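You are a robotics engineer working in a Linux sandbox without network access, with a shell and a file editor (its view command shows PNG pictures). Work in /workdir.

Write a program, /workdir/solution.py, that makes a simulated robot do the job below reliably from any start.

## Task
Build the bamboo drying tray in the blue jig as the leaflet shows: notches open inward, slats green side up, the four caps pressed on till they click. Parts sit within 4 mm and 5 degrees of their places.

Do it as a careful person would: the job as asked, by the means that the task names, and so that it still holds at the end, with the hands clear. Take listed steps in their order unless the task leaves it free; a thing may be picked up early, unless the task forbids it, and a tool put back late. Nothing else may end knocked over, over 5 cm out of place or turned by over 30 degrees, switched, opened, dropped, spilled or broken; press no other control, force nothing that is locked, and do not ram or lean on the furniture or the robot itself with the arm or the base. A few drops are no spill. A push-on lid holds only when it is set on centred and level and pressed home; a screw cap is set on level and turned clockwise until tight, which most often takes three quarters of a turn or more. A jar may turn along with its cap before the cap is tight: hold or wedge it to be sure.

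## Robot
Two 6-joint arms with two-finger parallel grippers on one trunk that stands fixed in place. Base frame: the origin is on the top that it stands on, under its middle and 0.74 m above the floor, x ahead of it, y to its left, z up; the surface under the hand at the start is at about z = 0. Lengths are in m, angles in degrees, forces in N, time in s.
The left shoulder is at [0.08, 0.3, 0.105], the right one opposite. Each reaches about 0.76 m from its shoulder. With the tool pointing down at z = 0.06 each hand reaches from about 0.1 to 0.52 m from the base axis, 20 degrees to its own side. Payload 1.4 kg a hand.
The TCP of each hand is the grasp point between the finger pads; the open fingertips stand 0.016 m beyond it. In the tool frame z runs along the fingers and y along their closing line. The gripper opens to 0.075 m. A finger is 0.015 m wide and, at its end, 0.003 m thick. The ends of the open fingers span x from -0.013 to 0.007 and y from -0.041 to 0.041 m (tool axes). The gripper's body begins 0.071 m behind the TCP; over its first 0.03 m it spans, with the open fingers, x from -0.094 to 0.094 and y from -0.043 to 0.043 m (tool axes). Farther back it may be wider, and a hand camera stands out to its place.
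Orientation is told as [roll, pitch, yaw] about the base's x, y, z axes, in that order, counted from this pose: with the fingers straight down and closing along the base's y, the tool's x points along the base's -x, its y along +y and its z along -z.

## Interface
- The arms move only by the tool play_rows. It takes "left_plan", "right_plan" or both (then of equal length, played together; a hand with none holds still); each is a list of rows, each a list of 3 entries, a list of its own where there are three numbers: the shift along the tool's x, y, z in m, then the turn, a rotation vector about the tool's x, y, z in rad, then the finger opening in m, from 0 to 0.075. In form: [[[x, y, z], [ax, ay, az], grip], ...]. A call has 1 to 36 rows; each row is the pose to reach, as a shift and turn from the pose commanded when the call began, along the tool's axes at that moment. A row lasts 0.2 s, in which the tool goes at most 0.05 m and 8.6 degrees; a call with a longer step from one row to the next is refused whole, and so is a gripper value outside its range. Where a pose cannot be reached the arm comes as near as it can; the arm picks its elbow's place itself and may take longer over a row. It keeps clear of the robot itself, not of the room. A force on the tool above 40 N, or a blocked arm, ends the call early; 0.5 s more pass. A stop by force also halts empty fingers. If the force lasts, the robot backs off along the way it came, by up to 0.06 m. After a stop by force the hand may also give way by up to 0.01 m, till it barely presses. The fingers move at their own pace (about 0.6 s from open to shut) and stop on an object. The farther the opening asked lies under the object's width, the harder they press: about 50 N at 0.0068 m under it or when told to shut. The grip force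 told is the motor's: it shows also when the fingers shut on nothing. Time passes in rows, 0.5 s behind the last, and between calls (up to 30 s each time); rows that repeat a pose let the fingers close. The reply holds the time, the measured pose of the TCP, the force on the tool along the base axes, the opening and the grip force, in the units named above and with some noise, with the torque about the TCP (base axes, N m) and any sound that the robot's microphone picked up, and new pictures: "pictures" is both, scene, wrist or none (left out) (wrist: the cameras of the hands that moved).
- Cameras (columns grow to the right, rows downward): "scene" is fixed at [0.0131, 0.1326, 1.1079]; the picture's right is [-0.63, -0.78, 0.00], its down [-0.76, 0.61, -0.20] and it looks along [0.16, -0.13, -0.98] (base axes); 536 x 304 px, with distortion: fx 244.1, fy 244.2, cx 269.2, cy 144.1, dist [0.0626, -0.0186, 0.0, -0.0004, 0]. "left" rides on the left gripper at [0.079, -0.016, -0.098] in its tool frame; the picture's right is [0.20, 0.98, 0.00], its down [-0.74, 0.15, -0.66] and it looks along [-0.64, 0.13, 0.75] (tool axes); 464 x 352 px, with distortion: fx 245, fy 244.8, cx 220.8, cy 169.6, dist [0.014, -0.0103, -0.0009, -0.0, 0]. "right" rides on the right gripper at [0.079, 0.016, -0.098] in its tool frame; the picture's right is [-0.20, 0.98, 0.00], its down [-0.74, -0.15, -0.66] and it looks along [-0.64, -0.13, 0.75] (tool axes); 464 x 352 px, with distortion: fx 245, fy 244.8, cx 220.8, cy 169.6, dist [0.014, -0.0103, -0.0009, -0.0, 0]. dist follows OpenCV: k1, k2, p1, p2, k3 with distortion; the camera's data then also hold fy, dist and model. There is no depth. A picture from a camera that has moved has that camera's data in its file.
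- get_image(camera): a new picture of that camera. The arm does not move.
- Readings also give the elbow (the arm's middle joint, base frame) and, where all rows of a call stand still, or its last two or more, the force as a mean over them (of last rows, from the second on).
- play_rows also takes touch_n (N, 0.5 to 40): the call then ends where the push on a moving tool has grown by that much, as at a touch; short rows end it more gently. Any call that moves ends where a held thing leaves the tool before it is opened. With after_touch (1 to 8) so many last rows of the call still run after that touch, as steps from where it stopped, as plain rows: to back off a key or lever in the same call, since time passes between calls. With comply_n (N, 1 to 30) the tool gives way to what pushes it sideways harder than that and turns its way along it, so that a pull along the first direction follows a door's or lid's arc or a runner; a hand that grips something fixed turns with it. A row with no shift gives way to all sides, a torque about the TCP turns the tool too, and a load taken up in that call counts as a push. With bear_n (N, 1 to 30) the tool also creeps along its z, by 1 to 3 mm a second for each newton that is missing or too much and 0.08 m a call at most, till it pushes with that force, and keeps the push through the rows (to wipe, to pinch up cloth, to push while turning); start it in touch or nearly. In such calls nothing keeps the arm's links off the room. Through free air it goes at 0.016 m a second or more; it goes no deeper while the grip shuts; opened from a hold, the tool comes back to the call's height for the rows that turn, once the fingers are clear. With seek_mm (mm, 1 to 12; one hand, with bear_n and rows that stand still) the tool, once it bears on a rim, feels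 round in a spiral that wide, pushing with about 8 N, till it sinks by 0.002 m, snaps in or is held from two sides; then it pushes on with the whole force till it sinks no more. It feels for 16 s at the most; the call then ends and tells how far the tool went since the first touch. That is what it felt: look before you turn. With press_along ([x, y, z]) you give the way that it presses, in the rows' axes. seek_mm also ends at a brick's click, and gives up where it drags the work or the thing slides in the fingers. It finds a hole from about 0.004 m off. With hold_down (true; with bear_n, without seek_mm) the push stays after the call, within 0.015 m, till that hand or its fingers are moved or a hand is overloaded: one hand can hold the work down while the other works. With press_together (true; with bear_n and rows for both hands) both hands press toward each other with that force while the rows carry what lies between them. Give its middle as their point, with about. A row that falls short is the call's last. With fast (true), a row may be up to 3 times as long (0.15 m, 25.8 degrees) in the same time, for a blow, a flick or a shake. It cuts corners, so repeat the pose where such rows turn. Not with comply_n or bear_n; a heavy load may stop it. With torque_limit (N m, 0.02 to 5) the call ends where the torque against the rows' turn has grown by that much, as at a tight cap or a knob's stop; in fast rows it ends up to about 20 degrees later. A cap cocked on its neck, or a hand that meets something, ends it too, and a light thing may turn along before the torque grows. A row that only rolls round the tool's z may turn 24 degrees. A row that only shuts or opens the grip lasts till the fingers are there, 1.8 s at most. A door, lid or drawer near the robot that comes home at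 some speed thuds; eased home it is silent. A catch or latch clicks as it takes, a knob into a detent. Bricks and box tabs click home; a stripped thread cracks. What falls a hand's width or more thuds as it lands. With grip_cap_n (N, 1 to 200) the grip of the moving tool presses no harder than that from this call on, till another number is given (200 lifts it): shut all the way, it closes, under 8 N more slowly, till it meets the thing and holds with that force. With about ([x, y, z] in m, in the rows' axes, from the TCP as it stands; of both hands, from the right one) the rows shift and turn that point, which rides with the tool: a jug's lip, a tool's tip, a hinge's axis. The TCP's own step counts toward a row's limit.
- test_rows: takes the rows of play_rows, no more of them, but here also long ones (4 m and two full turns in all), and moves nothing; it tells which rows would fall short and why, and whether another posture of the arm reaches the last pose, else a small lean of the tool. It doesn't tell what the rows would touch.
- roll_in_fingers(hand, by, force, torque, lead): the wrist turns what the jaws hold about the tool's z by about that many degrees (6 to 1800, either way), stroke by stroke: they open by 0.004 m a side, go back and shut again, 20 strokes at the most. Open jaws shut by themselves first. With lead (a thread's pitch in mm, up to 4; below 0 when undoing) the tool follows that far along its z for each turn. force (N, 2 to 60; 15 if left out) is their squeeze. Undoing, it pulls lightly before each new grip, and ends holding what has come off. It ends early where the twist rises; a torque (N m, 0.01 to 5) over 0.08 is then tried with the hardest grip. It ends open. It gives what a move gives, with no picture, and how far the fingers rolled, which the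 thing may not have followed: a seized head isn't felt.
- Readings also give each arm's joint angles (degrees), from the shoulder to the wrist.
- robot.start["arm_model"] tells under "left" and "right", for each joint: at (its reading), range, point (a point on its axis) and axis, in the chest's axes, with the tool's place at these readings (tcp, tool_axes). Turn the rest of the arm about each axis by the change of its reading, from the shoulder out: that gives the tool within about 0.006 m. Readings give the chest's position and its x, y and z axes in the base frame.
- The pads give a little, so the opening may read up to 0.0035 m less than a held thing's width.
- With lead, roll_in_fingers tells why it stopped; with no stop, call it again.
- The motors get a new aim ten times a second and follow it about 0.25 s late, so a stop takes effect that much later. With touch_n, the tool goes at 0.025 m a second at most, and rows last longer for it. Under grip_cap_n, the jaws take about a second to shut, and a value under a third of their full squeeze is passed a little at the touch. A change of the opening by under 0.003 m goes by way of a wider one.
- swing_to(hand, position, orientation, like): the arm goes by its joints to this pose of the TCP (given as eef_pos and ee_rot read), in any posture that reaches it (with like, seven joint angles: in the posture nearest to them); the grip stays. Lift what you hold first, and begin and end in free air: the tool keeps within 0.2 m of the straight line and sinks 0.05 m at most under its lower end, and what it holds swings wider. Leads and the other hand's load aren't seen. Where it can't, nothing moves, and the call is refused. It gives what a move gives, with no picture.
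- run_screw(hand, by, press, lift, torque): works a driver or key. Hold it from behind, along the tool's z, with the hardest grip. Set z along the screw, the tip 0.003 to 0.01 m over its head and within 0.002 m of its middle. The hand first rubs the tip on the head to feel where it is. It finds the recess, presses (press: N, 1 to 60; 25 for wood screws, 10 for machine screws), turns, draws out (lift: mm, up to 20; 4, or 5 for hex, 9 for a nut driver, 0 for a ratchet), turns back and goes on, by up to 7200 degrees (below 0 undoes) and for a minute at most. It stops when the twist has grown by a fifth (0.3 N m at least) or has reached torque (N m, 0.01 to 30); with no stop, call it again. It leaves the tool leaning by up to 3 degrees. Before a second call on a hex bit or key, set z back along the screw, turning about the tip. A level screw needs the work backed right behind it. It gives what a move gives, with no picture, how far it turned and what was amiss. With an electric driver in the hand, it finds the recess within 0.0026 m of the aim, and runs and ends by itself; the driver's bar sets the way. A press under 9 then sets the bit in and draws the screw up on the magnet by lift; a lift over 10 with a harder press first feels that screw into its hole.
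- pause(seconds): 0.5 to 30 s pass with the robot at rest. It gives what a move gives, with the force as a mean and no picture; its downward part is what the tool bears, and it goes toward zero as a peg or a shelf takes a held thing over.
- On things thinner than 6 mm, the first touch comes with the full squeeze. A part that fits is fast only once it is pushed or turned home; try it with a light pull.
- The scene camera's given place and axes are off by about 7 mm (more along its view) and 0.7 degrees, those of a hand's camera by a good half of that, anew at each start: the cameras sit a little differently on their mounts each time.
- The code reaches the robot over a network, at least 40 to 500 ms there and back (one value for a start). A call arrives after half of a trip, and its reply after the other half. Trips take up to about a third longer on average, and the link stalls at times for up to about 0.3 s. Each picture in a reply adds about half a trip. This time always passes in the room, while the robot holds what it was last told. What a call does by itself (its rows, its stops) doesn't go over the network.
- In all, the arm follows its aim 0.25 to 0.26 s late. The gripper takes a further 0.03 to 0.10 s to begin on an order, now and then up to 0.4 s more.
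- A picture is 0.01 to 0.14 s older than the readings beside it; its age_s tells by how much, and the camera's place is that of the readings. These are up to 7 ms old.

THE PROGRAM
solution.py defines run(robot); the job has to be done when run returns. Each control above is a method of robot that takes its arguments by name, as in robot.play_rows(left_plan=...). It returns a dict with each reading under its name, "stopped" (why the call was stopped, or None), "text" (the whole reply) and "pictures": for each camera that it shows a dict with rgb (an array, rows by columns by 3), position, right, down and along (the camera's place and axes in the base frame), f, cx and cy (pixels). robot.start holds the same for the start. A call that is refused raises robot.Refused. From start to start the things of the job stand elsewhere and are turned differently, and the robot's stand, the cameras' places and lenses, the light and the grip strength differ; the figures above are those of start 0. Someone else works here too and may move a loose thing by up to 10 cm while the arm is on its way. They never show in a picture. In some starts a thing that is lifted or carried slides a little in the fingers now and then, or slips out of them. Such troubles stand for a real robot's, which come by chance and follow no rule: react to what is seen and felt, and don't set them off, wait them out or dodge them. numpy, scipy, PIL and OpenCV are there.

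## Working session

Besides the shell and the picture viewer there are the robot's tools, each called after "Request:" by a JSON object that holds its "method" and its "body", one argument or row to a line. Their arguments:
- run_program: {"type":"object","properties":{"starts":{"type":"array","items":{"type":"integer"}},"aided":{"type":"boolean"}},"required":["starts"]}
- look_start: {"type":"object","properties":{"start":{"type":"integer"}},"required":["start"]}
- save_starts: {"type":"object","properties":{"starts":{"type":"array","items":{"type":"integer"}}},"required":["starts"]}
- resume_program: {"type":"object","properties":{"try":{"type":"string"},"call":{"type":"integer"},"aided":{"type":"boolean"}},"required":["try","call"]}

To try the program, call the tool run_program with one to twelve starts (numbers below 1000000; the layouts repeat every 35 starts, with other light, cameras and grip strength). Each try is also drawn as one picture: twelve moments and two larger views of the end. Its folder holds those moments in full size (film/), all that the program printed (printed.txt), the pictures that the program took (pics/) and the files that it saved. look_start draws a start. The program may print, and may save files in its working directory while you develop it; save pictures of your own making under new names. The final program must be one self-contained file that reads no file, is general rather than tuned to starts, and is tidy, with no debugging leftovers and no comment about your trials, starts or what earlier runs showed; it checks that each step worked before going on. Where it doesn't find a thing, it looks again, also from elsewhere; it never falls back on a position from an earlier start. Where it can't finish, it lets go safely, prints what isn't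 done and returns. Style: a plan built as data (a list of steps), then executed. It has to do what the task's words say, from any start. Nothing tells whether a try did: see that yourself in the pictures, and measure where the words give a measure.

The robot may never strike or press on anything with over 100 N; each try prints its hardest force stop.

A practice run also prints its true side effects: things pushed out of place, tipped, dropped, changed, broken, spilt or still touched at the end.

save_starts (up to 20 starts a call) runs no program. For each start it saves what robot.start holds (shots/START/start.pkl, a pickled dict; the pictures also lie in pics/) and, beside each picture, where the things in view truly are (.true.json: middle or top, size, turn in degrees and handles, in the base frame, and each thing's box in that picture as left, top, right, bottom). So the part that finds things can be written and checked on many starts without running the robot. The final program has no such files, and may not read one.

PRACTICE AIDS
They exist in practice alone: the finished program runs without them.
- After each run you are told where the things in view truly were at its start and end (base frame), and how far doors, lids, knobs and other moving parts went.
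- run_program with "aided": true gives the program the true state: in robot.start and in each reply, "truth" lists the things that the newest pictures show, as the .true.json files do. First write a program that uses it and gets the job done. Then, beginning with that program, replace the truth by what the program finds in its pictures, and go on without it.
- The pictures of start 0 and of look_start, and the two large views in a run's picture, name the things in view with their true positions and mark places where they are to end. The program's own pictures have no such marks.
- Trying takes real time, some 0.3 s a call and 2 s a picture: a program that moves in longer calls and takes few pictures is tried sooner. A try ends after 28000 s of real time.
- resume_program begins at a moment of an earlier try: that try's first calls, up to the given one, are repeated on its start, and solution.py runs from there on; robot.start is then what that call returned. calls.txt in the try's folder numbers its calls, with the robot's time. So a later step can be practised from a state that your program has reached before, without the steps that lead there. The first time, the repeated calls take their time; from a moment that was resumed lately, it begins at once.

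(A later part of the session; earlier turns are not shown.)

```bash
cd /workdir; cut -c1-220 runs/021_start111/log.txt | tail -40; ls runs/021_start111; cat src/f_room.py
```

```text
  File "/workdir/dev/harness.py", line 42, in run
    else: core.run(R)
          ~~~~~~~~^^^
  File "/workdir/dev/core.py", line 2234, in run
    Job(robot).run(make_plan())
    ~~~~~~~~~~~~~~^^^^^^^^^^^^^
  File "/workdir/dev/core.py", line 2223, in run
    undone = list(dropwhile(self.carry_out, plan))
  File "/workdir/dev/harness.py", line 33, in carry_out
    save(job,R,f'ckpt_{k:02d}_call{R.n}_t{R.t:.1f}.pkl');log('STEP',k,step);return co(job,step)
                                                                                   ~~^^^^^^^^^^
  File "/workdir/dev/core.py", line 2206, in carry_out
    if getattr(self, step.action)(step):
       ~~~~~~~~~~~~~~~~~~~~~~~~~~^^^^^^
  File "/workdir/dev/core.py", line 2175, in fit
    self.make(move)
    ~~~~~~~~~^^^^^^
  File "/workdir/dev/core.py", line 2135, in make
    self.take(hand, move)
    ~~~~~~~~~^^^^^^^^^^^^
  File "/workdir/dev/core.py", line 1917, in take
    if hand.tool[2, 3] - tool[2, 3] > 4.5 * MM or not self.grasp(hand, part.form):
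                                                      ~~~~~~~~~~^^^^^^^^^^^^^^^^^
  File "/workdir/dev/core.py", line 1905, in grasp
    hand.set_grip(0)
    ~~~~~~~~~~~~~^^^
  File "/workdir/dev/core.py", line 1315, in set_grip
    self.go([self.aim] * 4, picture)
    ~~~~~~~^^^^^^^^^^^^^^^^^^^^^^^^^
  File "/workdir/dev/core.py", line 1309, in go
    stop = self.play(path, picture)
  File "/workdir/dev/core.py", line 1282, in play
    self.hear(self.robot.play_rows(**{self.side + "_plan": rows}, **extra, **options))
              ~~~~~~~~~~~~~~~~~~~~^^^^^^^^^^^^^^^^^^^^^^^^^^^^^^^^^^^^^^^^^^^^^^^^^^^
  File "/workdir/dev/harness.py", line 19, in h
    if time.time()-s.t0>s.limit: raise Exception('real time limit')
                                 ^^^^^^^^^^^^^^^^^^^^^^^^^^^^^^^^^^
Exception: real time limit

  57    310   425| END
calls.txt
ckpt_00_call0_t0.0.pkl
ckpt_01_call31_t174.9.pkl
ckpt_02_call47_t256.0.pkl
core_used.py
film
film.png
log.pkl
log.txt
pics
printed.txt
solution.py
# ---------------------------------------------------------------- room for the hands

def finger_points():
    """Points on a finger's lower end, y from its jaw outward."""
    points = []
    for z in np.array([14.9, 12, 9, 5, 0, -6, -12]) * MM:
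        x0, x1, inner, outer = (np.interp(-z, -FINGER[:, 0], FINGER[:, k]) for k in range(1, 5))
        points += [(x, y, z) for x in np.linspace(x0, x1, int((x1 - x0) / (4 * MM)) + 2) for y in (inner, outer)]
    return np.array(points)


def body_points():
    """Points on the rest of the hand: the camera, the fingers' roots, the palm and the wrist."""
    camera = product((0.068, 0.09), (-0.03, -0.015, 0, 0.015, 0.03), (-0.09, -0.11))
    roots = [(x, s * (0.015 + np.interp(-z, -FINGER[:, 0], FINGER[:, 4])), z) for z in (-0.025, -0.04, -0.055)
             for x in np.linspace(np.interp(-z, -FINGER[:, 0], FINGER[:, 1]), 0.006, 6) for s in (-1, 0, 1)]
    palm = product(np.linspace(-0.094, 0.006, 8), np.linspace(-0.043, 0.043, 7), [-0.066])
    wrist = product((-0.08, -0.044, -0.01), (-0.035, 0, 0.035), (-0.13, -0.2))
    return np.array([*camera, *roots, *palm, (0.01, 0, -0.11), (0.025, 0, -0.11), (0.045, 0, -0.11), *wrist])


FINGER_POINTS, BODY_POINTS = finger_points(), body_points()
BODY_CORNERS = BODY_POINTS[ConvexHull(BODY_POINTS).vertices]
FEET = [(solid, foot * [1, 1, 0]) for foot in SHOULDER.values()
        for solid in (lathe(0, [(0.045, 0), (0.045, 0.16)], HAND), bar(*PLINTH[:2], 0, PLINTH[2], HAND))]
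FEET += [(lathe(0, [(0.06, 0), (0.06, 0.7)], HAND), TRUNK[0])]


def jaw_points(opening):
    return np.vstack([(FINGER_POINTS + [0, opening / 2, 0]) * [1, s, 1] for s in (1, -1)])


class Room:
    """The robot's feet and the parts that lie about, but for one or only one: as solids, and as heights."""

    def __init__(self, belief, without=None, only=None, feet=FEET):
        base = belief.arms["right"].base_pose()
        parts = [part for part in ([only] if only else belief.parts) if part is not without and not part.holder]
        placed = [(solid, part.pose) for part in parts for solid in part.form.shape.solids]
        placed += [(solid, base @ pose(foot)) for solid, foot in feet]
        self.solids = [(apply(T, solid.corners), solid.bounds @ inverse(T)) for solid, T in placed]
        self.height = np.zeros(CELLS, np.float32)
        for corners, _ in sorted(self.solids, key=lambda solid: solid[0][:, 2].max()):
            cover(self.height, corners, float(corners[:, 2].max()))
        self.wide = grown(self.height, 8 * MM)

    def gap(self, poses, points):
        """The least height of these points over what lies under them or close beside."""
        world = apply(poses, points)
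        return (world[..., 2] - self.wide[cells_of(world)]).min(-1)

    def clearance(self, poses, points, enough=0.01):
        """The least distance of these points from any solid; below zero inside one."""
        world = apply(poses, points)
        least, low, high = np.full(len(world), enough), world.min(1) - enough, world.max(1) + enough
        for corners, planes in self.solids:
            near = ((corners.max(0) > low) & (corners.min(0) < high)).all(1)
            if near.any():
                least[near] = np.minimum(least[near], (world[near] @ planes[:, :3].T + planes[:, 3]).max(-1).min(-1))
        return least

    def resting(self, form, T):
        """How a part comes to rest if it is let down over this place."""
        T, half = levelled(T, 0), form.length / 2 - 3 * MM
        along, slopes = np.linspace(-half, half, 60), np.linspace(-0.4, 0.4, 161) * (form.kind != "cap")
        heights = self.height[cells_of(apply(T, along[:, None] * [1, 0, 0]))]
        middles = (heights - slopes[:, None] * along).max(1) + 1e-4 * np.abs(slopes)
        return raised(T, middles.min()) @ pose(axes=turn((0, -np.arctan(slopes[middles.argmin()]), 0)))


def risk(foreign, poses, points=BODY_CORNERS):
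    """How deep these points may reach into foreign things, with a margin."""
    world = apply(poses, points)
    height = foreign[cells_of(world)]
    return ((height > 0) * np.maximum(height + 0.02 - world[..., 2], 0)).max(-1)


# ---------------------------------------------------------------- choosing grasps

OPEN = 0.075
NEVER, RELAY_COST, DRAG_COST = 1000.0, 3.0, 9.0
PAD = np.array([0.0005, 0, 0.009])
SIGHT = np.linspace([0.079, 0, -0.098], PAD, 30)
TIP_HEIGHT = {"batten": 3 * MM, "rail": 2.5 * MM, "slat": 2 * MM, "strip": 2 * MM, "cap": 4 * MM}


def tilted(tilt):
    """Tool axes with the camera looking along +x and the fingers leaning that way."""
    return pose(axes=turn((0, -tilt, 0)) @ TOOL_DOWN)


def pivot(degrees):
    """A turn about the pads, in the tool's frame."""
    return about(PAD, (0, degrees * DEG, 0))


@cache
class Grasps:
    """The ways to hold a part of some form, as poses of the tool in the part's frame."""

    def __init__(self, form):
        half, rows = form.length / 2, []
        behind, tilts = [half], [-15, 0, 10, 20, 28, 36, 42, 47, 51]
        if form.kind == "cap":
            tilts += [54] + [-25, -35] * form.tipped
        else:
            behind = np.r_[0.011, np.arange(0.02, half + 0.001, 0.0175), half + 0.02, 2 * half - 0.03]
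        for tilt, back, way in product(tilts, behind, form.likes if form.round else (np.eye(4), HALF_TURN)):
            axes = tilted(tilt * DEG)
            height = max(TIP_HEIGHT[form.kind] - apply(axes, FINGER_POINTS)[:, 2].min(),
                         3 * MM - apply(axes, BODY_POINTS)[:, 2].min())
            tool = pose((back - half - apply(axes, [PAD])[0, 0], 0, height)) @ axes
            # The camera should see the part's near end while the part is fitted.
            end = inverse(tool) @ [-half, 0, form.height, 1]
            hidden = np.arctan2(0.079 - end[0], end[2] + 0.098) < 9 * DEG
            carry = 0.3 * (abs(back - half) / 0.06) ** 2 + ((tilt - 18) / 45) ** 2 + (back < 0.02 < half)
            fitting = (max(tilt - (15 if form.round else 25), 0) / 10) ** 2 + (max(10 - tilt, 0) / 20) ** 2
            fitting += 2.5 * hidden + 3 * (back < 0.03 < half)
            rows.append((way @ tool, apply(way, [[back - half, 0, 0]])[0], carry, fitting))
        self.tools, self.points, self.carry, self.fitting = (np.array(column) for column in zip(*rows))


def pinch(gap, ample):
    """A cost that grows as a gap gets less than ample, to 1 where it closes."""
    return np.maximum(1 - gap / ample, 0) ** 2


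@dataclass
class Move:
    """What is done with a part at one go: "fit", "lay", "tip" or "hand over" after a grasp;
    "drag" or "steady" with the shut fingertips."""
    way: str
    cost: float
    part: Part
    side: str
    tool: np.ndarray
    opening: float = 0.0
    target: np.ndarray = None


class Planner:
    """Finds the cheapest way to bring a part to its place, by way of resting places if need be."""

    def __init__(self, belief, foreign, bare, part):
        self.arms, self.foreign, self.bare = list(belief.arms.values()), foreign, bare
        self.part, self.form, self.grasps = part, part.form, Grasps(part.form)
        self.room, self.own = Room(belief, without=part), Room(belief, only=part)

    def reach_costs(self, tools):
        """For each arm and each pose of the tool: how awkward it is to get there."""
        costs = np.full((len(self.arms), *tools.shape[:-2]), 2 * NEVER)
        for cost, arm in zip(costs, self.arms):
            room = arm.joints(tools)[1] / DEG
            able = room > 2
            chosen = tools[able]
            above = arm.joints(raised(chosen, 0.04))[1] / DEG
            gap = self.room.gap(chosen, BODY_CORNERS)
            cost[able] = (2 * pinch(room[able], 12) + 0.3 * np.clip(1 - above / 4, 0, 3)
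                          + np.where(gap < MM, NEVER + 3, 3 * pinch(gap, 0.015)) + 100 * risk(self.foreign, chosen))
        return costs

    def crowding(self, tools):
        """How tight it is round the fingers, with the least opening that suits and takes in nothing else."""
        openings = np.minimum(self.form.width + np.array([2, 4, 6, 9, 13, 20, 30, 42, 60]) * MM, OPEN)
        own, others = (np.array([room.clearance(tools, jaw_points(opening), 6 * MM) for opening in openings])
                       for room in (self.own, self.room))
        gaps = np.minimum(own, np.minimum.accumulate(others))
        gap, body = gaps.max(0), np.minimum(self.own.gap(tools, BODY_POINTS), self.room.gap(tools, BODY_POINTS))
        cost = 6 * (1 - gap / (6 * MM)) ** 4 + 3 * pinch(body, 0.012)
        if self.form.kind == "cap":
            cost += 5 * (self.room.clearance(tools, SIGHT) < 0)
        return cost + NEVER * ((gap < -MM) | (body < 0)), openings[gaps.argmax(0)]

    @cached_property
    def starts(self):
        """For each arm and grasp: its cost, the angle by which the part swings as the jaws shut, and their opening."""
        grasps, T = self.grasps, self.part.pose
        best = np.full((len(self.arms), len(grasps.tools)), NEVER)
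        swings, openings = np.zeros(best.shape), np.zeros(best.shape)
        for swing in np.array([0] if self.form.kind == "cap" else [0, -15, 15, -30, 30, -45, 45]) * DEG:
            swung, halfway = (np.array([T @ about(point, angle * UP) for point in grasps.points])
                              for angle in (swing, swing / 2))
            tools = swung @ grasps.tools
            cost = self.reach_costs(tools) + grasps.carry + (2.5 + abs(swing) / (20 * DEG)) * (swing != 0)
            for failed in self.part.failed:
                cost += 4 * np.exp(-(np.linalg.norm((tools - failed)[:, :3] * [2, 2, 2, 50], axis=(1, 2))) ** 2)
            able = (cost < best).any(0)
            if not able.any():
                continue
            crowding, opening = np.zeros((2, len(tools)))
            crowding[able], opening[able] = self.crowding(tools[able])
            if swing:
                outline = self.form.underside() + 5 * MM * UP
                for poses in (swung[able], halfway[able]):
                    bumps = (self.room.clearance(poses, outline) < MM) | (risk(self.foreign, poses, outline) > 0)
                    crowding[able] += 4 * bumps
            better = (cost + crowding < best) & able
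            best, swings, openings = (np.where(better, new, old) for new, old in
                                      ((cost + crowding, best), (swing, swings), (opening, openings)))
        return best, swings, openings

    def goal_costs(self, goals):
        """For each arm, each of these poses and each grasp: the cost of fitting the part there."""
        tools = goals[:, None] @ self.grasps.tools
        costs = self.reach_costs(tools) + self.grasps.fitting
        if self.form.round:
            costs += [(arm.joints(tools)[0][..., 5] / (50 * DEG)) ** 2 for arm in self.arms]
        able = (costs < NEVER).any(0)
        if able.any():
            fingers = self.room.clearance(tools[able], jaw_points(self.form.width + 6 * MM))
            costs[:, able] += NEVER * (fingers < MM) + 3 * pinch(self.room.gap(tools[able], BODY_POINTS), 0.012)
        return costs

    def held_costs(self, goals):
        """For each of these poses: the cost of fitting the part there as it is held."""
        k = np.linalg.norm(self.grasps.tools - inverse(self.part.own_pose()), axis=(1, 2)).argmin()
        return self.goal_costs(goals)[self.arms.index(self.part.holder), :, k]

    def resting_places(self):
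        """Poses on the table or on the jig where the part can lie with room round it, and how doubtful each is."""
        chance = np.random.default_rng(len(self.part.failed))
        spots = np.array([flat(*row) for row in chance.uniform([-0.2, -0.4, -np.pi], [0.27, 0.38, np.pi], (12000, 3))])
        cells = cells_of(apply(spots, self.form.underside(0.015, 0.022)))
        level = spots[:, 2, 3] = self.room.height[cells].max(1)
        middle = np.abs(apply(spots, self.form.corners() * [0.5, 1, 0])[..., :2]) < [0.09, 0.11]
        on_jig = (np.abs(level - JIG_TOP) < 0.1 * MM) & middle.all((1, 2))
        unknown = np.where(on_jig, 0, 1 - self.bare[cells].mean(1))
        doubt = 3 * (unknown > 0) + 30 * unknown + NEVER * (~on_jig & (level > 0) | (self.foreign[cells].max(1) > 0))
        best = np.argsort(doubt, kind="stable")[:900]
        return spots[best], doubt[best]

    def move(self, way, onward, targets=None):
        """The cheapest grasp, given what each arm and grasp costs from there on and where it brings the part."""
        costs, swings, openings = self.starts
        arm, k = at = np.unravel_index((costs + onward).argmin(), costs.shape)
        tool = about(self.grasps.points[k], swings[at] * UP) @ self.grasps.tools[k]
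        return Move(np.broadcast_to(way, costs.shape)[at], (costs + onward)[at], self.part, self.arms[arm].side, tool,
                    openings[at], None if targets is None else targets[at])

    def barred(self, side):
        """A cost for each arm that rules out all but this one, if one is named."""
        return np.array([[NEVER * (side not in (None, arm.side))] for arm in self.arms])

    def move_to(self, goals, side=None):
        """The first move on the way to any of these poses, where the hand on this side is to fit the part."""
        if not self.form.tipped:
            way, costs = "fit", self.goal_costs(goals) + self.barred(side)[:, None]
        elif self.form.kind == "cap":
            way, (goals, costs) = "tip", self.tipping()
        else:
            return self.hand_over()
        onward, targets, ways = costs.min(1), goals[costs.argmin(1)], np.full(costs[:, 0].shape, way)
        if (self.starts[0] + onward).min() > RELAY_COST + 1.5 and self.starts[0].min() < NEVER:
            spots, doubt = self.resting_places()
            rest = self.reach_costs(spots[:, None] @ self.grasps.tools)
            for _ in range(2):
                from_spot = (rest + (onward + self.grasps.carry)[:, None]).min((0, 2)) + doubt + RELAY_COST
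                by_spot = rest + from_spot[:, None]
                better = by_spot.min(1) < onward
                onward = np.minimum(onward, by_spot.min(1))
                ways[better], targets[better] = "lay", spots[by_spot.argmin(1)[better]]
        return self.move(ways, onward, targets)

    def aside(self, goals):
        """Where to lay down the part that is held, to take it again; and the pivot that the hand needs for that."""
        spots, doubt = self.resting_places()
        onward = np.zeros((2, 1)) if self.form.tipped else self.goal_costs(goals).min(1)
        rest = self.reach_costs(spots[:, None] @ self.grasps.tools) + self.grasps.carry
        doubt += np.minimum((rest + onward[:, None]).min((0, 2)), rest.min((0, 2)) + 2 * RELAY_COST)
        doubt += 3 * np.linalg.norm(spots[:, :3, 3] - self.part.pose[:3, 3], axis=1)
        leans = np.array([0, -8, 8, -16, 16, -28, 28])
        tools = spots[:, None] @ inverse(self.part.own_pose()) @ np.array([pivot(lean) for lean in leans])
        costs = self.reach_costs(tools)[self.arms.index(self.part.holder)] + doubt[:, None] + np.abs(leans) / 2
        spot, lean = np.unravel_index(costs.argmin(), costs.shape)
        return spots[spot], leans[lean]

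    def tipping(self):
        """Poses in which a cap is pitched so far that it falls on its next face, and the costs of setting it there."""
        spots, doubt = self.resting_places()
        pitched = pose(axes=turn((0, -62 * DEG, 0)))
        targets = spots @ raised(pitched, MM - apply(pitched, self.form.corners())[:, 2].min())
        doubt += 5 * np.linalg.norm(spots[:, :2, 3], axis=1)
        return targets, self.reach_costs(targets[:, None] @ self.grasps.tools) + doubt[:, None]

    def meeting(self, giver, held):
        """How the other hand takes the part over so that it holds it upright: the cost, the giver's pose, the grasp."""
        upright, held = UPRIGHT[self.form.kind], held @ self.form.upright
        grasps, first = Grasps(upright), self.arms.index(giver)
        theirs = np.vstack([jaw_points(upright.width), jaw_points(upright.width + 0.03), BODY_POINTS])
        mine = cKDTree(np.vstack([jaw_points(self.form.width), jaw_points(self.form.width + 0.02), BODY_POINTS]))
        apart = mine.query(apply(held @ grasps.tools, theirs))[0].min(1)
        low, high = [0.24, -0.05, 0.16, -180, -15, -180], [0.4, 0.05, 0.22, 180, 15, 180]
        positions, angles = np.hsplit(np.random.default_rng(0).uniform(low, high, (5000, 6)), 2)
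        places = np.tile(np.eye(4), (len(positions), 1, 1))
        places[:, :3, 3], places[:, :3, :3] = positions, Rotation.from_euler("xyz", angles, degrees=True).as_matrix()

        def cost(number, tools):
            """Each hand should point toward the other's side."""
            inward = -np.sign(SHOULDER[self.arms[number].side][1]) * tools[..., 1, 2]
            return self.reach_costs(giver.base_pose() @ tools)[number] + 20 * np.maximum(0.6 - inward, 0)

        giving = cost(first, places @ inverse(held))
        best = np.argsort(giving)[:300]
        costs = (giving[best, None] + cost(1 - first, places[best, None] @ grasps.tools) + grasps.carry
                 + 8 * pinch(apart, 0.03) + NEVER * (apart < 0.01))
        place, k = np.unravel_index(costs.argmin(), costs.shape)
        return costs.min(), giver.base_pose() @ places[best[place]] @ inverse(held), grasps.tools[k]

    def hand_over(self):
        """The move that takes a tipped part so that the other hand can take it over."""
        costs = self.starts[0]
        onward = np.full(costs.shape, NEVER)
        for arm, k in zip(*np.unravel_index(np.argsort(costs, axis=None)[:24], costs.shape)):
            if costs[arm, k] < (costs + onward).min() - 1:
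                onward[arm, k] = self.meeting(self.arms[arm], inverse(self.grasps.tools[k]))[0]
        return self.move("hand over", onward)

    def touch(self, way, tools, costs):
        """The cheapest move that sets the shut fingertips on the part, with one of these poses of the tool."""
        world = self.part.pose @ tools
        body = np.minimum(self.own.gap(world, BODY_POINTS), self.room.gap(world, BODY_POINTS))
        costs = costs + self.reach_costs(world) + 3 * pinch(body, 0.012)
        costs += NEVER * (self.room.clearance(world, jaw_points(0)) < 0)
        arm, k = at = np.unravel_index(costs.argmin(), costs.shape)
        return Move(way, costs[at], self.part, self.arms[arm].side, tools[k])

    def steady(self, side, other):
        """The move with which the hand on this side holds a strip down, well away from the other hand's pose."""
        tips, shifts = Grasps(UPRIGHT["cap"]), np.array([-0.09, -0.06, -0.03, 0.03, 0.06, 0.09])
        tools = np.vstack([pose((x, 0, self.form.height - TIP_HEIGHT["cap"])) @ tips.tools for x in shifts])
        world = self.part.pose @ tools
        apart = cKDTree(apply(other, BODY_POINTS)).query(apply(world, BODY_CORNERS))[0].min(1)
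        outward = np.sign(SHOULDER[side][1]) * (world[:, 1, 3] - other[1, 3])
        costs = np.tile(tips.carry, len(shifts)) + 10 * pinch(apart, 0.12) + 8 * (0.3 - outward)
        return self.touch("steady", tools, costs + NEVER * ((apart < 0.04) | (outward < 0.1)) + self.barred(side))

    def drag(self):
        """The move that draws the part out of a tight spot, under the shut fingertips."""
        tools = raised(self.grasps.tools, self.form.height - TIP_HEIGHT[self.form.kind])
        move, T = self.touch("drag", tools, 5 * self.grasps.carry), self.part.pose
        ways, outline = 0.03 * UPRIGHT["cap"].likes[:, :3, 0], self.form.underside() + 5 * MM * UP
        room = sum(self.room.clearance(np.array([pose(share * way) @ T for way in ways]), outline, 0.03)
                   for share in (0.3, 0.6, 1))
        move.target = pose(ways[room.argmax()]) @ T
        return move
```

```bash
cd /workdir; cut -c1-200 runs/021_start111/log.txt | grep -v '^  F' | grep -v '^    [a-z~^]' | sed -n 1,60p; cat src/i_job.py
```

```text
   0      0     0| STEP 0 find the parts
  31    175   225|   trial slat 0 0.92 [-0.1    0.287  0.   ] 91 9
  31    175   225|   FOUND
  31    175   225|   trial slat 0 0.91 [0.273 0.307 0.   ] 89 8
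  31    175   225|   FOUND
  31    175   225|   trial batten 0 0.9 [0.213 0.021 0.   ] 86 2
  31    175   225|   FOUND
  31    175   225|   trial slat 0 0.89 [0.036 0.284 0.   ] 97 7
  31    175   225|   FOUND
  31    175   225|   trial slat 0 0.87 [0.213 0.264 0.   ] 87 6
  31    175   225|   FOUND
  31    175   225|   trial batten 0 0.87 [0.161 0.001 0.   ] 91 1
  31    175   225|   FOUND
  31    175   225|   trial slat 0 0.86 [-0.024  0.292  0.   ] 99 5
  31    175   225|   FOUND
  31    175   225|   trial slat 0 0.85 [0.14  0.228 0.   ] 65 4
  31    175   225|   FOUND
  31    175   225|   trial slat 0 0.84 [0.383 0.296 0.   ] 32 3
  31    175   225|   FOUND
  31    175   225|   trial slat 0 0.82 [-0.217  0.122  0.   ] 62 2
  31    175   225|   FOUND
  31    175   225|   trial slat 0 0.82 [0.078 0.269 0.   ] 90 1
  31    175   225|   FOUND
  31    175   225|   trial strip 0 0.82 [ 0.048 -0.353  0.   ] -1 2
  31    175   225|   FOUND
  31    175   225|   trial rail 0 0.74 [ 0.033 -0.206  0.   ] -1 2
  31    175   225|   FOUND
  31    175   225|   trial rail 0 0.72 [ 0.045 -0.248  0.   ] 0 1
  31    175   225|   FOUND
  31    175   225|   trial strip 0 0.7 [ 0.003 -0.298 -0.   ] -3 1
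  31    175   225|   FOUND
  31    175   225|   trial rail 0 0.66 [ 0.033 -0.206  0.   ] 178 0
  31    175   225|   trial rail 0 0.63 [ 0.045 -0.248  0.   ] 180 0
  31    175   225|   trial batten 0 0.53 [-0.007 -0.354 -0.   ] 179 0
  31    175   225|   trial strip 0 0.5 [ 0.163 -0.016  0.   ] 91 0
  31    175   225|   trial batten 0 0.5 [-0.052 -0.294 -0.   ] -3 0
  31    175   225|   trial batten 0 0.43 [ 0.141 -0.354 -0.   ] -1 0
  31    175   225|   trial strip 0 0.42 [0.214 0.025 0.   ] 87 0
  31    175   225|   trial slat 0 0.02 [-0.274  0.042  0.   ] 45 0
  31    175   225|   trial strip 0 -0.05 [-0.342  0.34   0.   ] 146 0
  31    175   225|   trial slat 0 -0.07 [-0.28   0.056  0.   ] 36 0
  31    175   226|   trial cap 0 0.78 [ 0.125 -0.161  0.   ] 0 4
  31    175   226|   FOUND
  31    175   226|   trial cap 0 0.77 [ 0.235 -0.329  0.   ] 0 3
  31    175   226|   FOUND
  31    175   226|   trial cap 0 0.76 [ 0.173 -0.152  0.   ] 0 2
  31    175   226|   FOUND
  31    175   226|   trial cap 0 0.65 [ 0.351 -0.337 -0.   ] 0 1
  31    175   226|   FOUND
  31    175   226|   trial cap 0 0.13 [0.104 0.424 0.   ] 0 0
  31    175   226|   trial cap 0 0.09 [0.114 0.458 0.   ] 0 0
  31    175   228| STEP 1 fit the batten at x = +0.000, y = +0.132 of the jig
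  31    175   228| fit the batten at x = +0.000, y = +0.132 of the jig: fit left cost 0.1 form 0 tilt 20 at 0.038 opening 0.037 from [ 0.161  0.002 -0.   ]
  33    201   256|     try 0.81 offset 7 shows 0.99
  33    201   256|     try 0.8 offset 7 shows 0.99
  33    201   256|    look 0.75 [0.81, 0.8] took 0 247
  34    206   262|    settle [ 0.1   0.36  0.21 -0.08 -0.06  0.07] [-0.1  0.6 -3.8]
  34    206   262|     try 0.77 offset 8 shows 0.99
  34    206   262|     try 0.73 offset 7 shows 0.99
  34    206   262|    look 0.73 [0.77, 0.73] took 0 274
# ---------------------------------------------------------------- the job

@dataclass(frozen=True)
class Step:
    action: str
    kind: str
    x: float = 0.0
    y: float = 0.0

    def __str__(self):
        place = f" at x = {self.x:+.3f}, y = {self.y:+.3f} of the jig" if self.action == "fit" else "s"
        return f"{self.action} the {self.kind}{place}"


def make_plan():
    """The leaflet's steps in their order; each layer is checked before the next goes on."""
    sides = (1, -1)
    return [Step("find", "part"),
            *(Step("fit", "batten", 0, s * PIN_Y) for s in sides), Step("check", "batten"),
            *(Step("fit", "rail", s * PIN_X, 0) for s in sides), Step("check", "rail"),
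            *(Step("fit", "slat", 0, k * PITCH) for k in range(-4, 5)), Step("check", "slat"),
            *(Step("fit", "strip", s * PIN_X, 0) for s in sides), Step("check", "strip"),
            *(Step("fit", "cap", s * PIN_X, -t * PIN_Y) for t in sides for s in sides)]


TRIES = 26
# For each kind: the height of its underside in place, and how far above that it meets what guides it.
LEVEL = {"batten": 0.012, "rail": 0.026, "slat": 0.0362, "strip": 0.046, "cap": 0.0552}
ENTRY = {"batten": 0.0062, "rail": 0.041, "slat": 0.0081, "strip": 0.021, "cap": 0.0118}
# The stages of a part's way in, each a list of poses in mm: the shift toward its far end, and the heights of its far
# and near ends.  It is lined up at the first.  A slat's far end goes in first and is pushed against the rail's wall.
WAY_IN = {"batten": [[(0, 9, 9)], [(0, -2.5, -2.5)]],
          "rail": [[(0, 44, 47)], [(0, 36, 39), (0, 32, 32)], [(0, 16, 16)], [(0, -2.5, -2.5)]],
          "slat": [[(-3, 11, 20)], [(-3, 3, 12), (3, 3, 12), (3, -1, -1), (0, -2, -2), (0, -0.3, -0.3)]],
          "strip": [[(0, 24, 27)], [(0, 16, 19), (0, 12, 12)], [(0, -2.5, -2.5)]],
          "cap": [[(0, 15, 15)], [(0, 3, 3)], [(0, -2.5, -2.5), (0, 3, 3)]]}
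# How far (mm) the near end, which the camera may not see, is swung aside at each attempt to find its pin.
SWINGS = dict.fromkeys(("rail", "strip"), (0, 0, 2, -2, 3.5, -3.5))
IN_HAND = spread(np.array([1.0, 0.3, 0.7]) * MM, np.array([0.4, 0.7, 0.4]) * DEG)
CREEP = spread(np.array([0.3, 0.05, 0.2]) * MM, np.array([0.05, 0.2, 0.05]) * DEG)
SLIDE = spread(np.array([5, 0.3, 3]) * MM, np.array([0.4, 4, 0.4]) * DEG)


def sloped(T, form, shift, ahead, behind):
    """The pose shifted along its x, with its two ends raised by these heights."""
    return T @ pose((shift, 0, (ahead + behind) / 2), turn((0, (behind - ahead) / form.length, 0)))


def clamped(T, form):
    """A part's pose in the tool's frame once the jaws have squared and centred it."""
    across = T[1, :3] * [form.round, 1, 0]
    across = T[:3, :3] @ across / np.linalg.norm(across)
    T = about(PAD, np.cross(across, [0, 1, 0]) / np.sinc(np.arccos(min(across[1], 1)) / np.pi)) @ T
    return pose((0, -T[1, 3], 0)) @ T


class Job:
    def __init__(self, robot):
        self.robot, self.eyes = robot, Eyes(robot)
        self.belief, self.hands = self.eyes.belief, self.eyes.hands
        self.plan, self.step, self.in_work, self.begun, self.jig_shots = [], None, None, [], []

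    # ---- places

    def placed(self, kind):
        return [part for part in self.belief.parts if part.kind == kind and part.slot]

    def goals(self, step=None):
        """The poses that will do for a step's part, from where the parts under it truly lie."""
        step = step or self.step
        if step.kind == "batten":
            a, b = np.array([[-PIN_X, step.y], [PIN_X, step.y]])
        elif step.kind == "slat":
            a, b = (apply(rail.pose, [[np.sign(rail.slot.x) * step.y, 0, 0]])[0, :2] for rail in self.placed("rail"))
        else:
            pins = np.vstack([apply(batten.pose, [[-PIN_X, 0, 0], [PIN_X, 0, 0]])[:, :2]
                              for batten in self.placed("batten")])
            ys = (step.y, step.y) if step.kind == "cap" else (-np.sign(step.x) * PIN_Y, np.sign(step.x) * PIN_Y)
            a, b = (pins[np.linalg.norm(pins - [step.x, y], axis=1).argmin()] for y in ys)
        return flat(*(a + b) / 2, np.arctan2(*(b - a)[::-1]), LEVEL[step.kind]) @ UPRIGHT[step.kind].likes

    def nearest_goal(self, T, step=None):
        goals = self.goals(step)
        return goals[np.argmax(goals[:, :2, 0] @ T[:2, 0])]

    def seated(self, form, T, step=None):
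        """Whether a part in this pose is in the step's place."""
        miss = np.abs(apply(T, form.ends) - apply(self.nearest_goal(T, step), form.ends))
        return not form.tipped and (miss < np.array([3.5 if form.kind == "batten" else 2.5, 2.5, 3]) * MM).all()

    def planner(self, part):
        return Planner(self.belief, self.eyes.foreign, self.eyes.bare, part)

    def loose_strip(self, step=None):
        """The strip under the step's cap, if no cap holds it yet: pressed at one end, it would seesaw."""
        step = step or self.step
        if step.kind == "cap" and all(cap.slot.x != step.x for cap in self.placed("cap")):
            return next(strip for strip in self.placed("strip") if strip.slot.x == step.x)
        return None

    def choose(self, loose):
        """The cheapest move that brings one of these parts to the step's place, or nearer to it."""
        goals, side = self.goals(), "right" if self.loose_strip() else None
        loose = [part for part in loose if self.step not in part.misfits] or loose
        first = [part for part in loose if part is self.in_work or part.pose[2, 3] > 5 * MM]
        planners = sorted(map(self.planner, first or loose),
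                          key=lambda planner: (planner.starts[0] + planner.barred(side) / 200).min())[:2]
        if planners[0].starts[0].min() > DRAG_COST and planners[0].drag().cost < DRAG_COST:
            return planners[0].drag()
        return min((planner.move_to(goals, side) for planner in planners), key=lambda move: move.cost)

    def lost(self, part, reason, step=None):
        """Gives up what was known of a part's place and notes where to look for it.  Returns the trouble to raise."""
        form, upright, goal = part.form, UPRIGHT[part.kind], self.goals(step)[0]
        self.eyes.hints.append((form, Room(self.belief, without=part).resting(form, part.pose)))
        if np.linalg.norm((part.pose - goal)[:2, 3]) < 0.03:
            heights = np.linspace(0, ENTRY[part.kind], 2 + int(ENTRY[part.kind] / 0.02))
            self.eyes.hints += [(upright, sloped(goal, upright, 0, a, b)) for a, b in product(heights, heights)
                                if a == b or not upright.round]
        part.forget()
        return Trouble(f"the {part.kind} {reason}")

    # ---- handling

    def other(self, hand):
        return next(each for each in self.hands.values() if each is not hand)

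    def approach(self, move):
        """Brings the hand close over the part, and makes sure on the way that the part is still there."""
        hand, part, planned = self.eyes.use(move.side), move.part, move.part.pose
        part.failed.append(planned @ move.tool)
        for close in (False, True):
            hand.grip = move.opening if close else max(move.opening, 0.05)
            if close:
                hand.settle(raised(part.pose @ move.tool, part.form.height + 2 * MM), picture=True)
            else:
                hand.travel(raised(planned @ move.tool, 0.04), picture=True)
            if not self.eyes.spot(hand, part, MM if close else 1.5 * MM):
                self.eyes.ghosts.append((part.form, planned))
                raise self.lost(part, "is not where it was")
            if close:
                self.eyes.tell_ends(hand, part)
            if np.abs(part.miss(planned)).max() > min(4 + self.begun.count(self.step), 10) * MM:
                part.failed.pop()
                raise Trouble(f"the {part.kind} lies otherwise than it did")
        cover(self.eyes.bare, apply(part.pose, part.form.corners(0.014)), 1)
        return hand

    def drag(self, hand, move):
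        part = move.part
        for T, pace in ((part.pose, 0.004), (move.target, 0.002)):
            hand.glide(raised(T @ move.tool, -0.012), pace=pace)
            log("  drag", np.round(step_to(T @ move.tool, hand.tool) * np.repeat([1 / MM, 1 / DEG], 3), 1))
        hand.glide(raised(hand.tool, 0.03))
        part.failed.clear()
        self.eyes.hints.append((part.form, move.target))
        self.lost(part, "has been dragged")

    def grasp(self, hand, form):
        """Shuts the jaws; tells whether they have something of this form's width."""
        hand.set_grip(0)
        log("  width", hand.arm.opening)
        return form.width - 3.7 * MM < hand.arm.opening < form.width + 2 * MM

    def take(self, hand, move):
        part = self.in_work = move.part
        tool, hand.clicked = part.pose @ move.tool, False
        hand.settle(tool, pace=0.002, shake=0.55)
        log("  at grasp", np.round(step_to(tool, hand.tool) * np.repeat([1 / MM, 1 / DEG], 3), 1))
        if hand.tool[2, 3] - tool[2, 3] > 2 * MM:
            hand.settle(raised(tool, tool[2, 3] - hand.tool[2, 3]), shake=0.55)
            log("  at grasp again", np.round(step_to(tool, hand.tool) * np.repeat([1 / MM, 1 / DEG], 3), 1))
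        if hand.tool[2, 3] - tool[2, 3] > 4.5 * MM or not self.grasp(hand, part.form):
            self.release(hand)
            raise self.lost(part, "did not come between the fingers")
        part.put(clamped(inverse(hand.tool) @ part.pose, part.form), IN_HAND, hand.arm)
        part.firm, part.as_taken = True, self.eyes.picture(hand) if part.kind == "cap" else None
        hand.glide(raised(hand.tool, 0.025), picture=True, pace=0.004)
        self.watch(hand, insist=True)
        part.failed.pop()

    def feel(self, hand):
        if hand.arm.opening < hand.load.form.width - 5 * MM:
            raise self.lost(hand.load, "has slipped out of the fingers")

    def watch(self, hand, insist=False):
        """Measures how the part sits in the hand.  Once it has slid it must be taken anew before it is fitted."""
        self.feel(hand)
        part, before = hand.load, hand.load.own_pose()
        slid = [(pose((0, 0, 3 * MM)) @ pivot(angle) @ before, SLIDE, 0.1) for angle in (0, -8, 8, -16, 16, -25, 25)]
        if not part.as_taken:
            part.firm &= self.eyes.look(hand, part, [(before, CREEP, 0)] + slid)
        elif self.eyes.has_shifted(hand, part):
            self.eyes.look(hand, part, slid[:3])
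            part.firm, part.as_taken = False, self.eyes.picture(hand)
        else:
            self.eyes.look(hand, part, [(before, CREEP, 0)], enough=0)
        change = part.own_pose() @ inverse(before)
        log("   in hand", np.round(step_to(pose(PAD), change @ pose(PAD)) * np.repeat([1 / MM, 1 / DEG], 3), 1))
        part.firm &= np.linalg.norm(apply(change, [PAD]) - PAD) < 3 * MM and change[2, 2] > np.cos(6 * DEG)
        if insist and not part.firm:
            raise Trouble(f"the {part.kind} does not sit in the fingers as it was taken")

    def lower(self, hand, *poses):
        """Shakes the load down through these poses."""
        hand.settle(*(T @ inverse(hand.load.own_pose()) for T in poses), picture=True, pace=0.0015, shake=0.55)
        self.watch(hand)

    def release(self, hand):
        part = hand.load
        if part:
            part.put(part.pose, part.form.lying(MM))
        hand.set_grip(max(hand.grip, hand.arm.opening + 8 * MM))
        hand.settle(raised(hand.tool, 0.025), picture=bool(part), pace=0.004, shake=0)
        for other in self.belief.parts[1:]:
            other.loosen(other.form.lying((0.5 if other.slot else 0.2) * MM))

    def lay_down(self, hand, T, lean=0):
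        """Lets the load go in this pose, unless something holds it up."""
        part = hand.load
        leaning = inverse(part.own_pose()) @ pivot(lean) @ part.own_pose()
        hand.travel(raised(T, 0.015) @ leaning @ inverse(part.own_pose()), picture=True)
        self.watch(hand)
        self.lower(hand, raised(T, -2.5 * MM) @ leaning)
        log("  laid", np.round(part.miss(T) / MM, 1).tolist())
        if part.miss(T)[:, 2].max() > (7 + 4 * part.held_up) * MM:
            part.held_up += 1
            cover(self.eyes.bare, apply(T, part.form.corners(0.01)), 0)
            raise Trouble(f"something is in the way of the {part.kind}")
        part.held_up = 0
        self.release(hand)
        part.put(Room(self.belief, without=part).resting(part.form, part.pose), part.form.lying(MM))
        if T[2, 2] < 0.9 or not self.eyes.spot(hand, part, MM):
            raise self.lost(part, "has to be looked for where it was laid down")

    def put_aside(self, hand):
        self.eyes.use(hand.side).set_grip(0)
        self.feel(hand)
        self.lay_down(hand, *self.planner(hand.load).aside(self.goals()))

    def hand_over(self, giver):
        """Passes a tipped part to the other hand, which then holds it upright."""
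        part, upright = giver.load, UPRIGHT[giver.load.kind]
        taker = spare = self.other(giver)
        cost, meeting, tool = self.planner(part).meeting(giver.arm, part.own_pose())
        log("  meeting", cost, meeting.round(2).tolist(), tool.round(2).tolist())
        if cost >= NEVER:
            raise Trouble(f"the hands cannot meet at the {part.kind}")
        giver.travel(meeting, picture=True)
        self.watch(giver, insist=True)
        taker.grip = upright.width + 0.03
        taker.travel(part.pose @ part.form.upright @ tool @ pose((0, 0, -0.07)), picture=True)
        try:
            for back in (0.04, 0.02, 0):
                self.eyes.look(taker, part, [(part.own_pose(), IN_HAND, 0)])
                taker.settle(part.pose @ part.form.upright @ tool @ pose((0, 0, -back)), picture=back > 0)
            if not self.grasp(taker, upright):
                raise Trouble(f"the other hand did not get the {part.kind}")
            held = clamped(inverse(taker.tool) @ part.pose @ part.form.upright, upright)
            part.put(held, 6 * IN_HAND, taker.arm, upright)
            spare = giver
        finally:
            spare.withdraw()

    def line_up(self, hand, aim):
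        """Brings the load to the pose that aim gives, as that is measured on the way."""
        part = hand.load
        for count in range(5):
            hand.settle(aim() @ inverse(part.own_pose()), picture=count == 0)
            if count == 0:
                self.watch(hand, insist=True)
            log("  miss", np.round(part.miss(aim()) / MM, 1).tolist())
            if np.abs(part.miss(aim())[:, :2]).max() < ((1.2 if part.kind == "slat" else 0.6) + 0.15 * count) * MM:
                break

    def insert(self, hand, near):
        """Lines the load up with its place and lets it down, again and again if need be.  True once it is in."""
        part, (hover, *stages) = hand.load, WAY_IN[hand.load.kind]
        far_is_ahead = part.own_pose()[0, 0] < 0

        def at(row):
            shift, far, close = np.array(row) * [1 + attempt / 3, 1, 1] * MM
            far_end = part.form.ends[int(far_is_ahead)]
            goal = self.nearest_goal(near) @ about(far_end, swing * MM / part.form.length * UP)
            return sloped(goal, part.form, *((shift, far, close) if far_is_ahead else (-shift, close, far)))

        def passes(stage):
            self.lower(hand, *map(at, stage))
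            log("  down", stage[-1][1], np.round(part.miss(self.nearest_goal(near)) / MM, 1).tolist())
            return hand.clicked or part.miss(at(stage[-1]))[:, 2].max() < 5.8 * MM

        attempt = swing = 0
        hand.travel(raised(at(hover[0]), 0.012) @ inverse(part.own_pose()), picture=True)
        self.watch(hand, insist=True)
        self.steady_strip(hand)
        for attempt, swing in enumerate(SWINGS.get(part.kind, [0] * 4)):
            self.line_up(hand, lambda: at(hover[0]))
            if all(map(passes, stages)):
                return True
        return False

    def steady_strip(self, hand):
        """While this hand is over its pin, sets the other's fingertips on the strip if that is still loose."""
        strip = self.loose_strip()
        move = strip and self.planner(strip).steady(self.other(hand).side, hand.tool)
        log("  steady", move and (round(move.cost, 1), (strip.pose @ move.tool)[:3, 3].round(3), round(np.degrees(np.arccos(-move.tool[2, 2])))))
        if move and move.cost < NEVER:
            helper = self.hands[move.side]
            helper.grip = 0.0
            helper.travel(raised(strip.pose @ move.tool, 0.025), picture=True)
            self.eyes.look(helper, strip, [(strip.pose, strip.form.lying(0), 0)])
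            helper.settle(raised(strip.pose @ move.tool, -3 * MM), pace=0.003, shake=0.55)

    def press(self, hand):
        """Presses a cap that is on its pin harder, unless its strip may seesaw.  If it does not click, lifts it off."""
        part, goal = hand.load, self.nearest_goal(hand.load.pose)
        suits = any(step.y == self.step.y for step in part.misfits)
        safe = suits or not (self.loose_strip() and self.other(hand).parked)
        log("  gentle", hand.clicked, "safe", bool(safe))
        for force in (8, 14):
            if safe and not hand.clicked:
                hand.play([hand.aim] * 14, bear_n=force, press_along=(-hand.tool[2, :3]).tolist())
                log("  bear", force, np.round(part.miss(goal)[0] / MM, 1), "lean", np.round(part.pose[:2, 2] / DEG, 1), np.round(hand.tool[:3, 3] / MM, 1), hand.clicked)
                if not hand.clicked:
                    self.lower(hand, raised(goal, 3 * MM))
        if not hand.clicked:
            self.lower(hand, raised(goal, 16 * MM))
        return hand.clicked

    def next_pin(self, hand):
        """Turns to a free pin that the held cap has not been tried on, and gives the pose there.

        A cap clicks on just one of each batten's two pins, so the same batten comes first.
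        """
        part, taken = hand.load, [cap.slot for cap in self.placed("cap")]
        self.eyes.use(hand.side)
        if not part.firm:
            raise Trouble("the cap has shifted in the fingers")
        part.misfits.append(self.step)
        free = [step for step in self.plan if step.kind == "cap" and step not in part.misfits + taken]
        for step in sorted(free, key=lambda step: (step.y != self.step.y, bool(self.loose_strip(step)))):
            goals = self.goals(step)
            costs = self.planner(part).held_costs(goals)
            log("  next pin", step, costs.min())
            if costs.min() < 2 * RELAY_COST:
                self.step = step
                return goals[costs.argmin()]
        raise Trouble("the cap did not click")

    def leave_cap(self, hand):
        """Lets go of a cap that has clicked."""
        part = hand.load
        part.slot = self.step
        self.release(hand)
        part.put(self.goals()[0], part.form.lying(MM))
        self.eyes.use(hand.side)

    def leave_part(self, hand):
        """Lets go of a part in its place.  At that height it must then fit pictures from above and from its side."""
        part = hand.load

        def fits():
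            T = self.nearest_goal(part.pose)
            T = levelled(part.pose, T[2, 3]) if np.abs(part.miss(T)[:, :2]).max() < 2.5 * MM else T
            part.put(T, part.form.lying(1.5 * MM))
            seen = self.eyes.look(hand, part, [(T, part.form.lying(0), 0)], enough=0.55)
            log("  result", seen, np.round(part.miss(self.nearest_goal(T)) / MM, 1).tolist())
            return seen and self.seated(part.form, part.pose)

        self.release(hand)
        if not (fits() and any(self.eyes.shoot(*view) and fits() for view in self.eyes.side_views(hand, part))):
            raise self.lost(part, "is not seen in its place")

    def install(self, hand, target):
        """Fits the load and lets go of it; a cap goes from pin to pin till it clicks."""
        part = hand.load
        while self.insert(hand, target):
            if part.kind != "cap":
                return self.leave_part(hand)
            if self.press(hand):
                return self.leave_cap(hand)
            target = self.next_pin(hand)
        self.put_aside(hand)
        raise self.lost(part, "does not go in")

    def make(self, move):
        hand = self.approach(move)
        if move.way == "drag":
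            self.drag(hand, move)
            return
        self.take(hand, move)
        if move.way == "fit":
            self.install(hand, move.target)
        elif move.way == "hand over":
            self.hand_over(hand)
        else:
            self.lay_down(hand, move.target)

    # ---- the steps: each tells whether it is done, and else gets nearer to that

    def find(self, step):
        eyes = self.eyes
        eyes.calibrate()
        self.begun.append(step)
        if not self.jig_shots:
            self.jig_shots = eyes.find_jig(eyes.scene_chart if self.begun.count(step) % 2 else eyes.hand_chart)
        chart = eyes.survey(shots=self.jig_shots, untouched=True)
        seen = chart.sharp > 0.2
        eyes.foreign[seen] = np.minimum(chart.foreign(), grown(eyes.foreign, 0.03))[seen]
        if any(self.belief.missing(kind) for kind in COUNT):
            eyes.survey(untouched=True)
        return True

    def fit(self, step):
        self.step = step
        self.begun.append(step)
        loose = [part for part in self.belief.parts if part.kind == step.kind and not part.slot]
        for part in loose:
            if step.kind != "cap" and self.seated(part.form, part.pose):
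                part.put(levelled(part.pose, LEVEL[step.kind]), part.form.lying(0.7 * MM))
                part.slot = step
        if any(part.slot == step for part in self.belief.parts):
            return True
        if not loose:
            self.eyes.survey()
            return False
        move = self.choose(loose)
        log(f"{step}: {move.way} {move.side} cost {move.cost:.1f} form {FORMS[step.kind].index(move.part.form)} tilt {np.degrees(np.arccos(-move.tool[2, 2])):.0f} at {move.tool[0, 3]:.3f} opening {move.opening:.3f} from {move.part.pose[:3, 3].round(3)}")
        if move.cost >= NEVER:
            raise self.lost(move.part, "cannot be taken where it is seen")
        self.make(move)
        return False

    def check(self, step):
        if step not in self.begun:
            parts = self.placed(step.kind)
            shots = self.eyes.tour(np.vstack([apply(part.pose, part.form.ends) for part in parts]), 3, 0.7)
            for part in parts:
                rating, T = self.eyes.trial(part, part.form, part.pose, shots)
                log("  check", round(rating, 2), np.round((apply(T, part.form.ends) - apply(self.nearest_goal(T, part.slot), part.form.ends)) / MM, 1).tolist())
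                if rating < SEEN or not self.seated(part.form, T, part.slot):
                    self.lost(part, "is no longer in its place", part.slot)
            self.begun.append(step)
            return False
        return all(self.fit(slot) for slot in self.plan if (slot.action, slot.kind) == ("fit", step.kind))

    def free_hands(self):
        for hand in self.hands.values():
            if hand.load and hand.load.kind == "cap" and hand.clicked:
                self.leave_cap(hand)
            elif hand.load:
                self.put_aside(hand)
            elif hand.grip == 0 and hand.arm.opening > 4 * MM:
                self.release(hand)

    def carry_out(self, step):
        """Works at a step till it is seen to be done, clearing up after each mishap."""
        for _ in range(TRIES):
            try:
                self.free_hands()
                self.eyes.search()
                if getattr(self, step.action)(step):
                    return True
            except (Trouble, self.robot.Refused) as trouble:
                print(f"While trying to {step}: {trouble}")
        return False

    def leave(self):
        """Lays down whatever is held and takes the hands clear."""
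        for _ in range(6):
            with suppress(Trouble, self.robot.Refused):
                self.free_hands()
                for hand in self.hands.values():
                    hand.park()
                return

    def run(self, plan):
        self.plan = plan
        undone = list(dropwhile(self.carry_out, plan))
        self.leave()
        for step in undone:
            print("Not done:", step)


def log(*words, quiet=False):
    quiet or print(*words)


def run(robot):
    Job(robot).run(make_plan())
```

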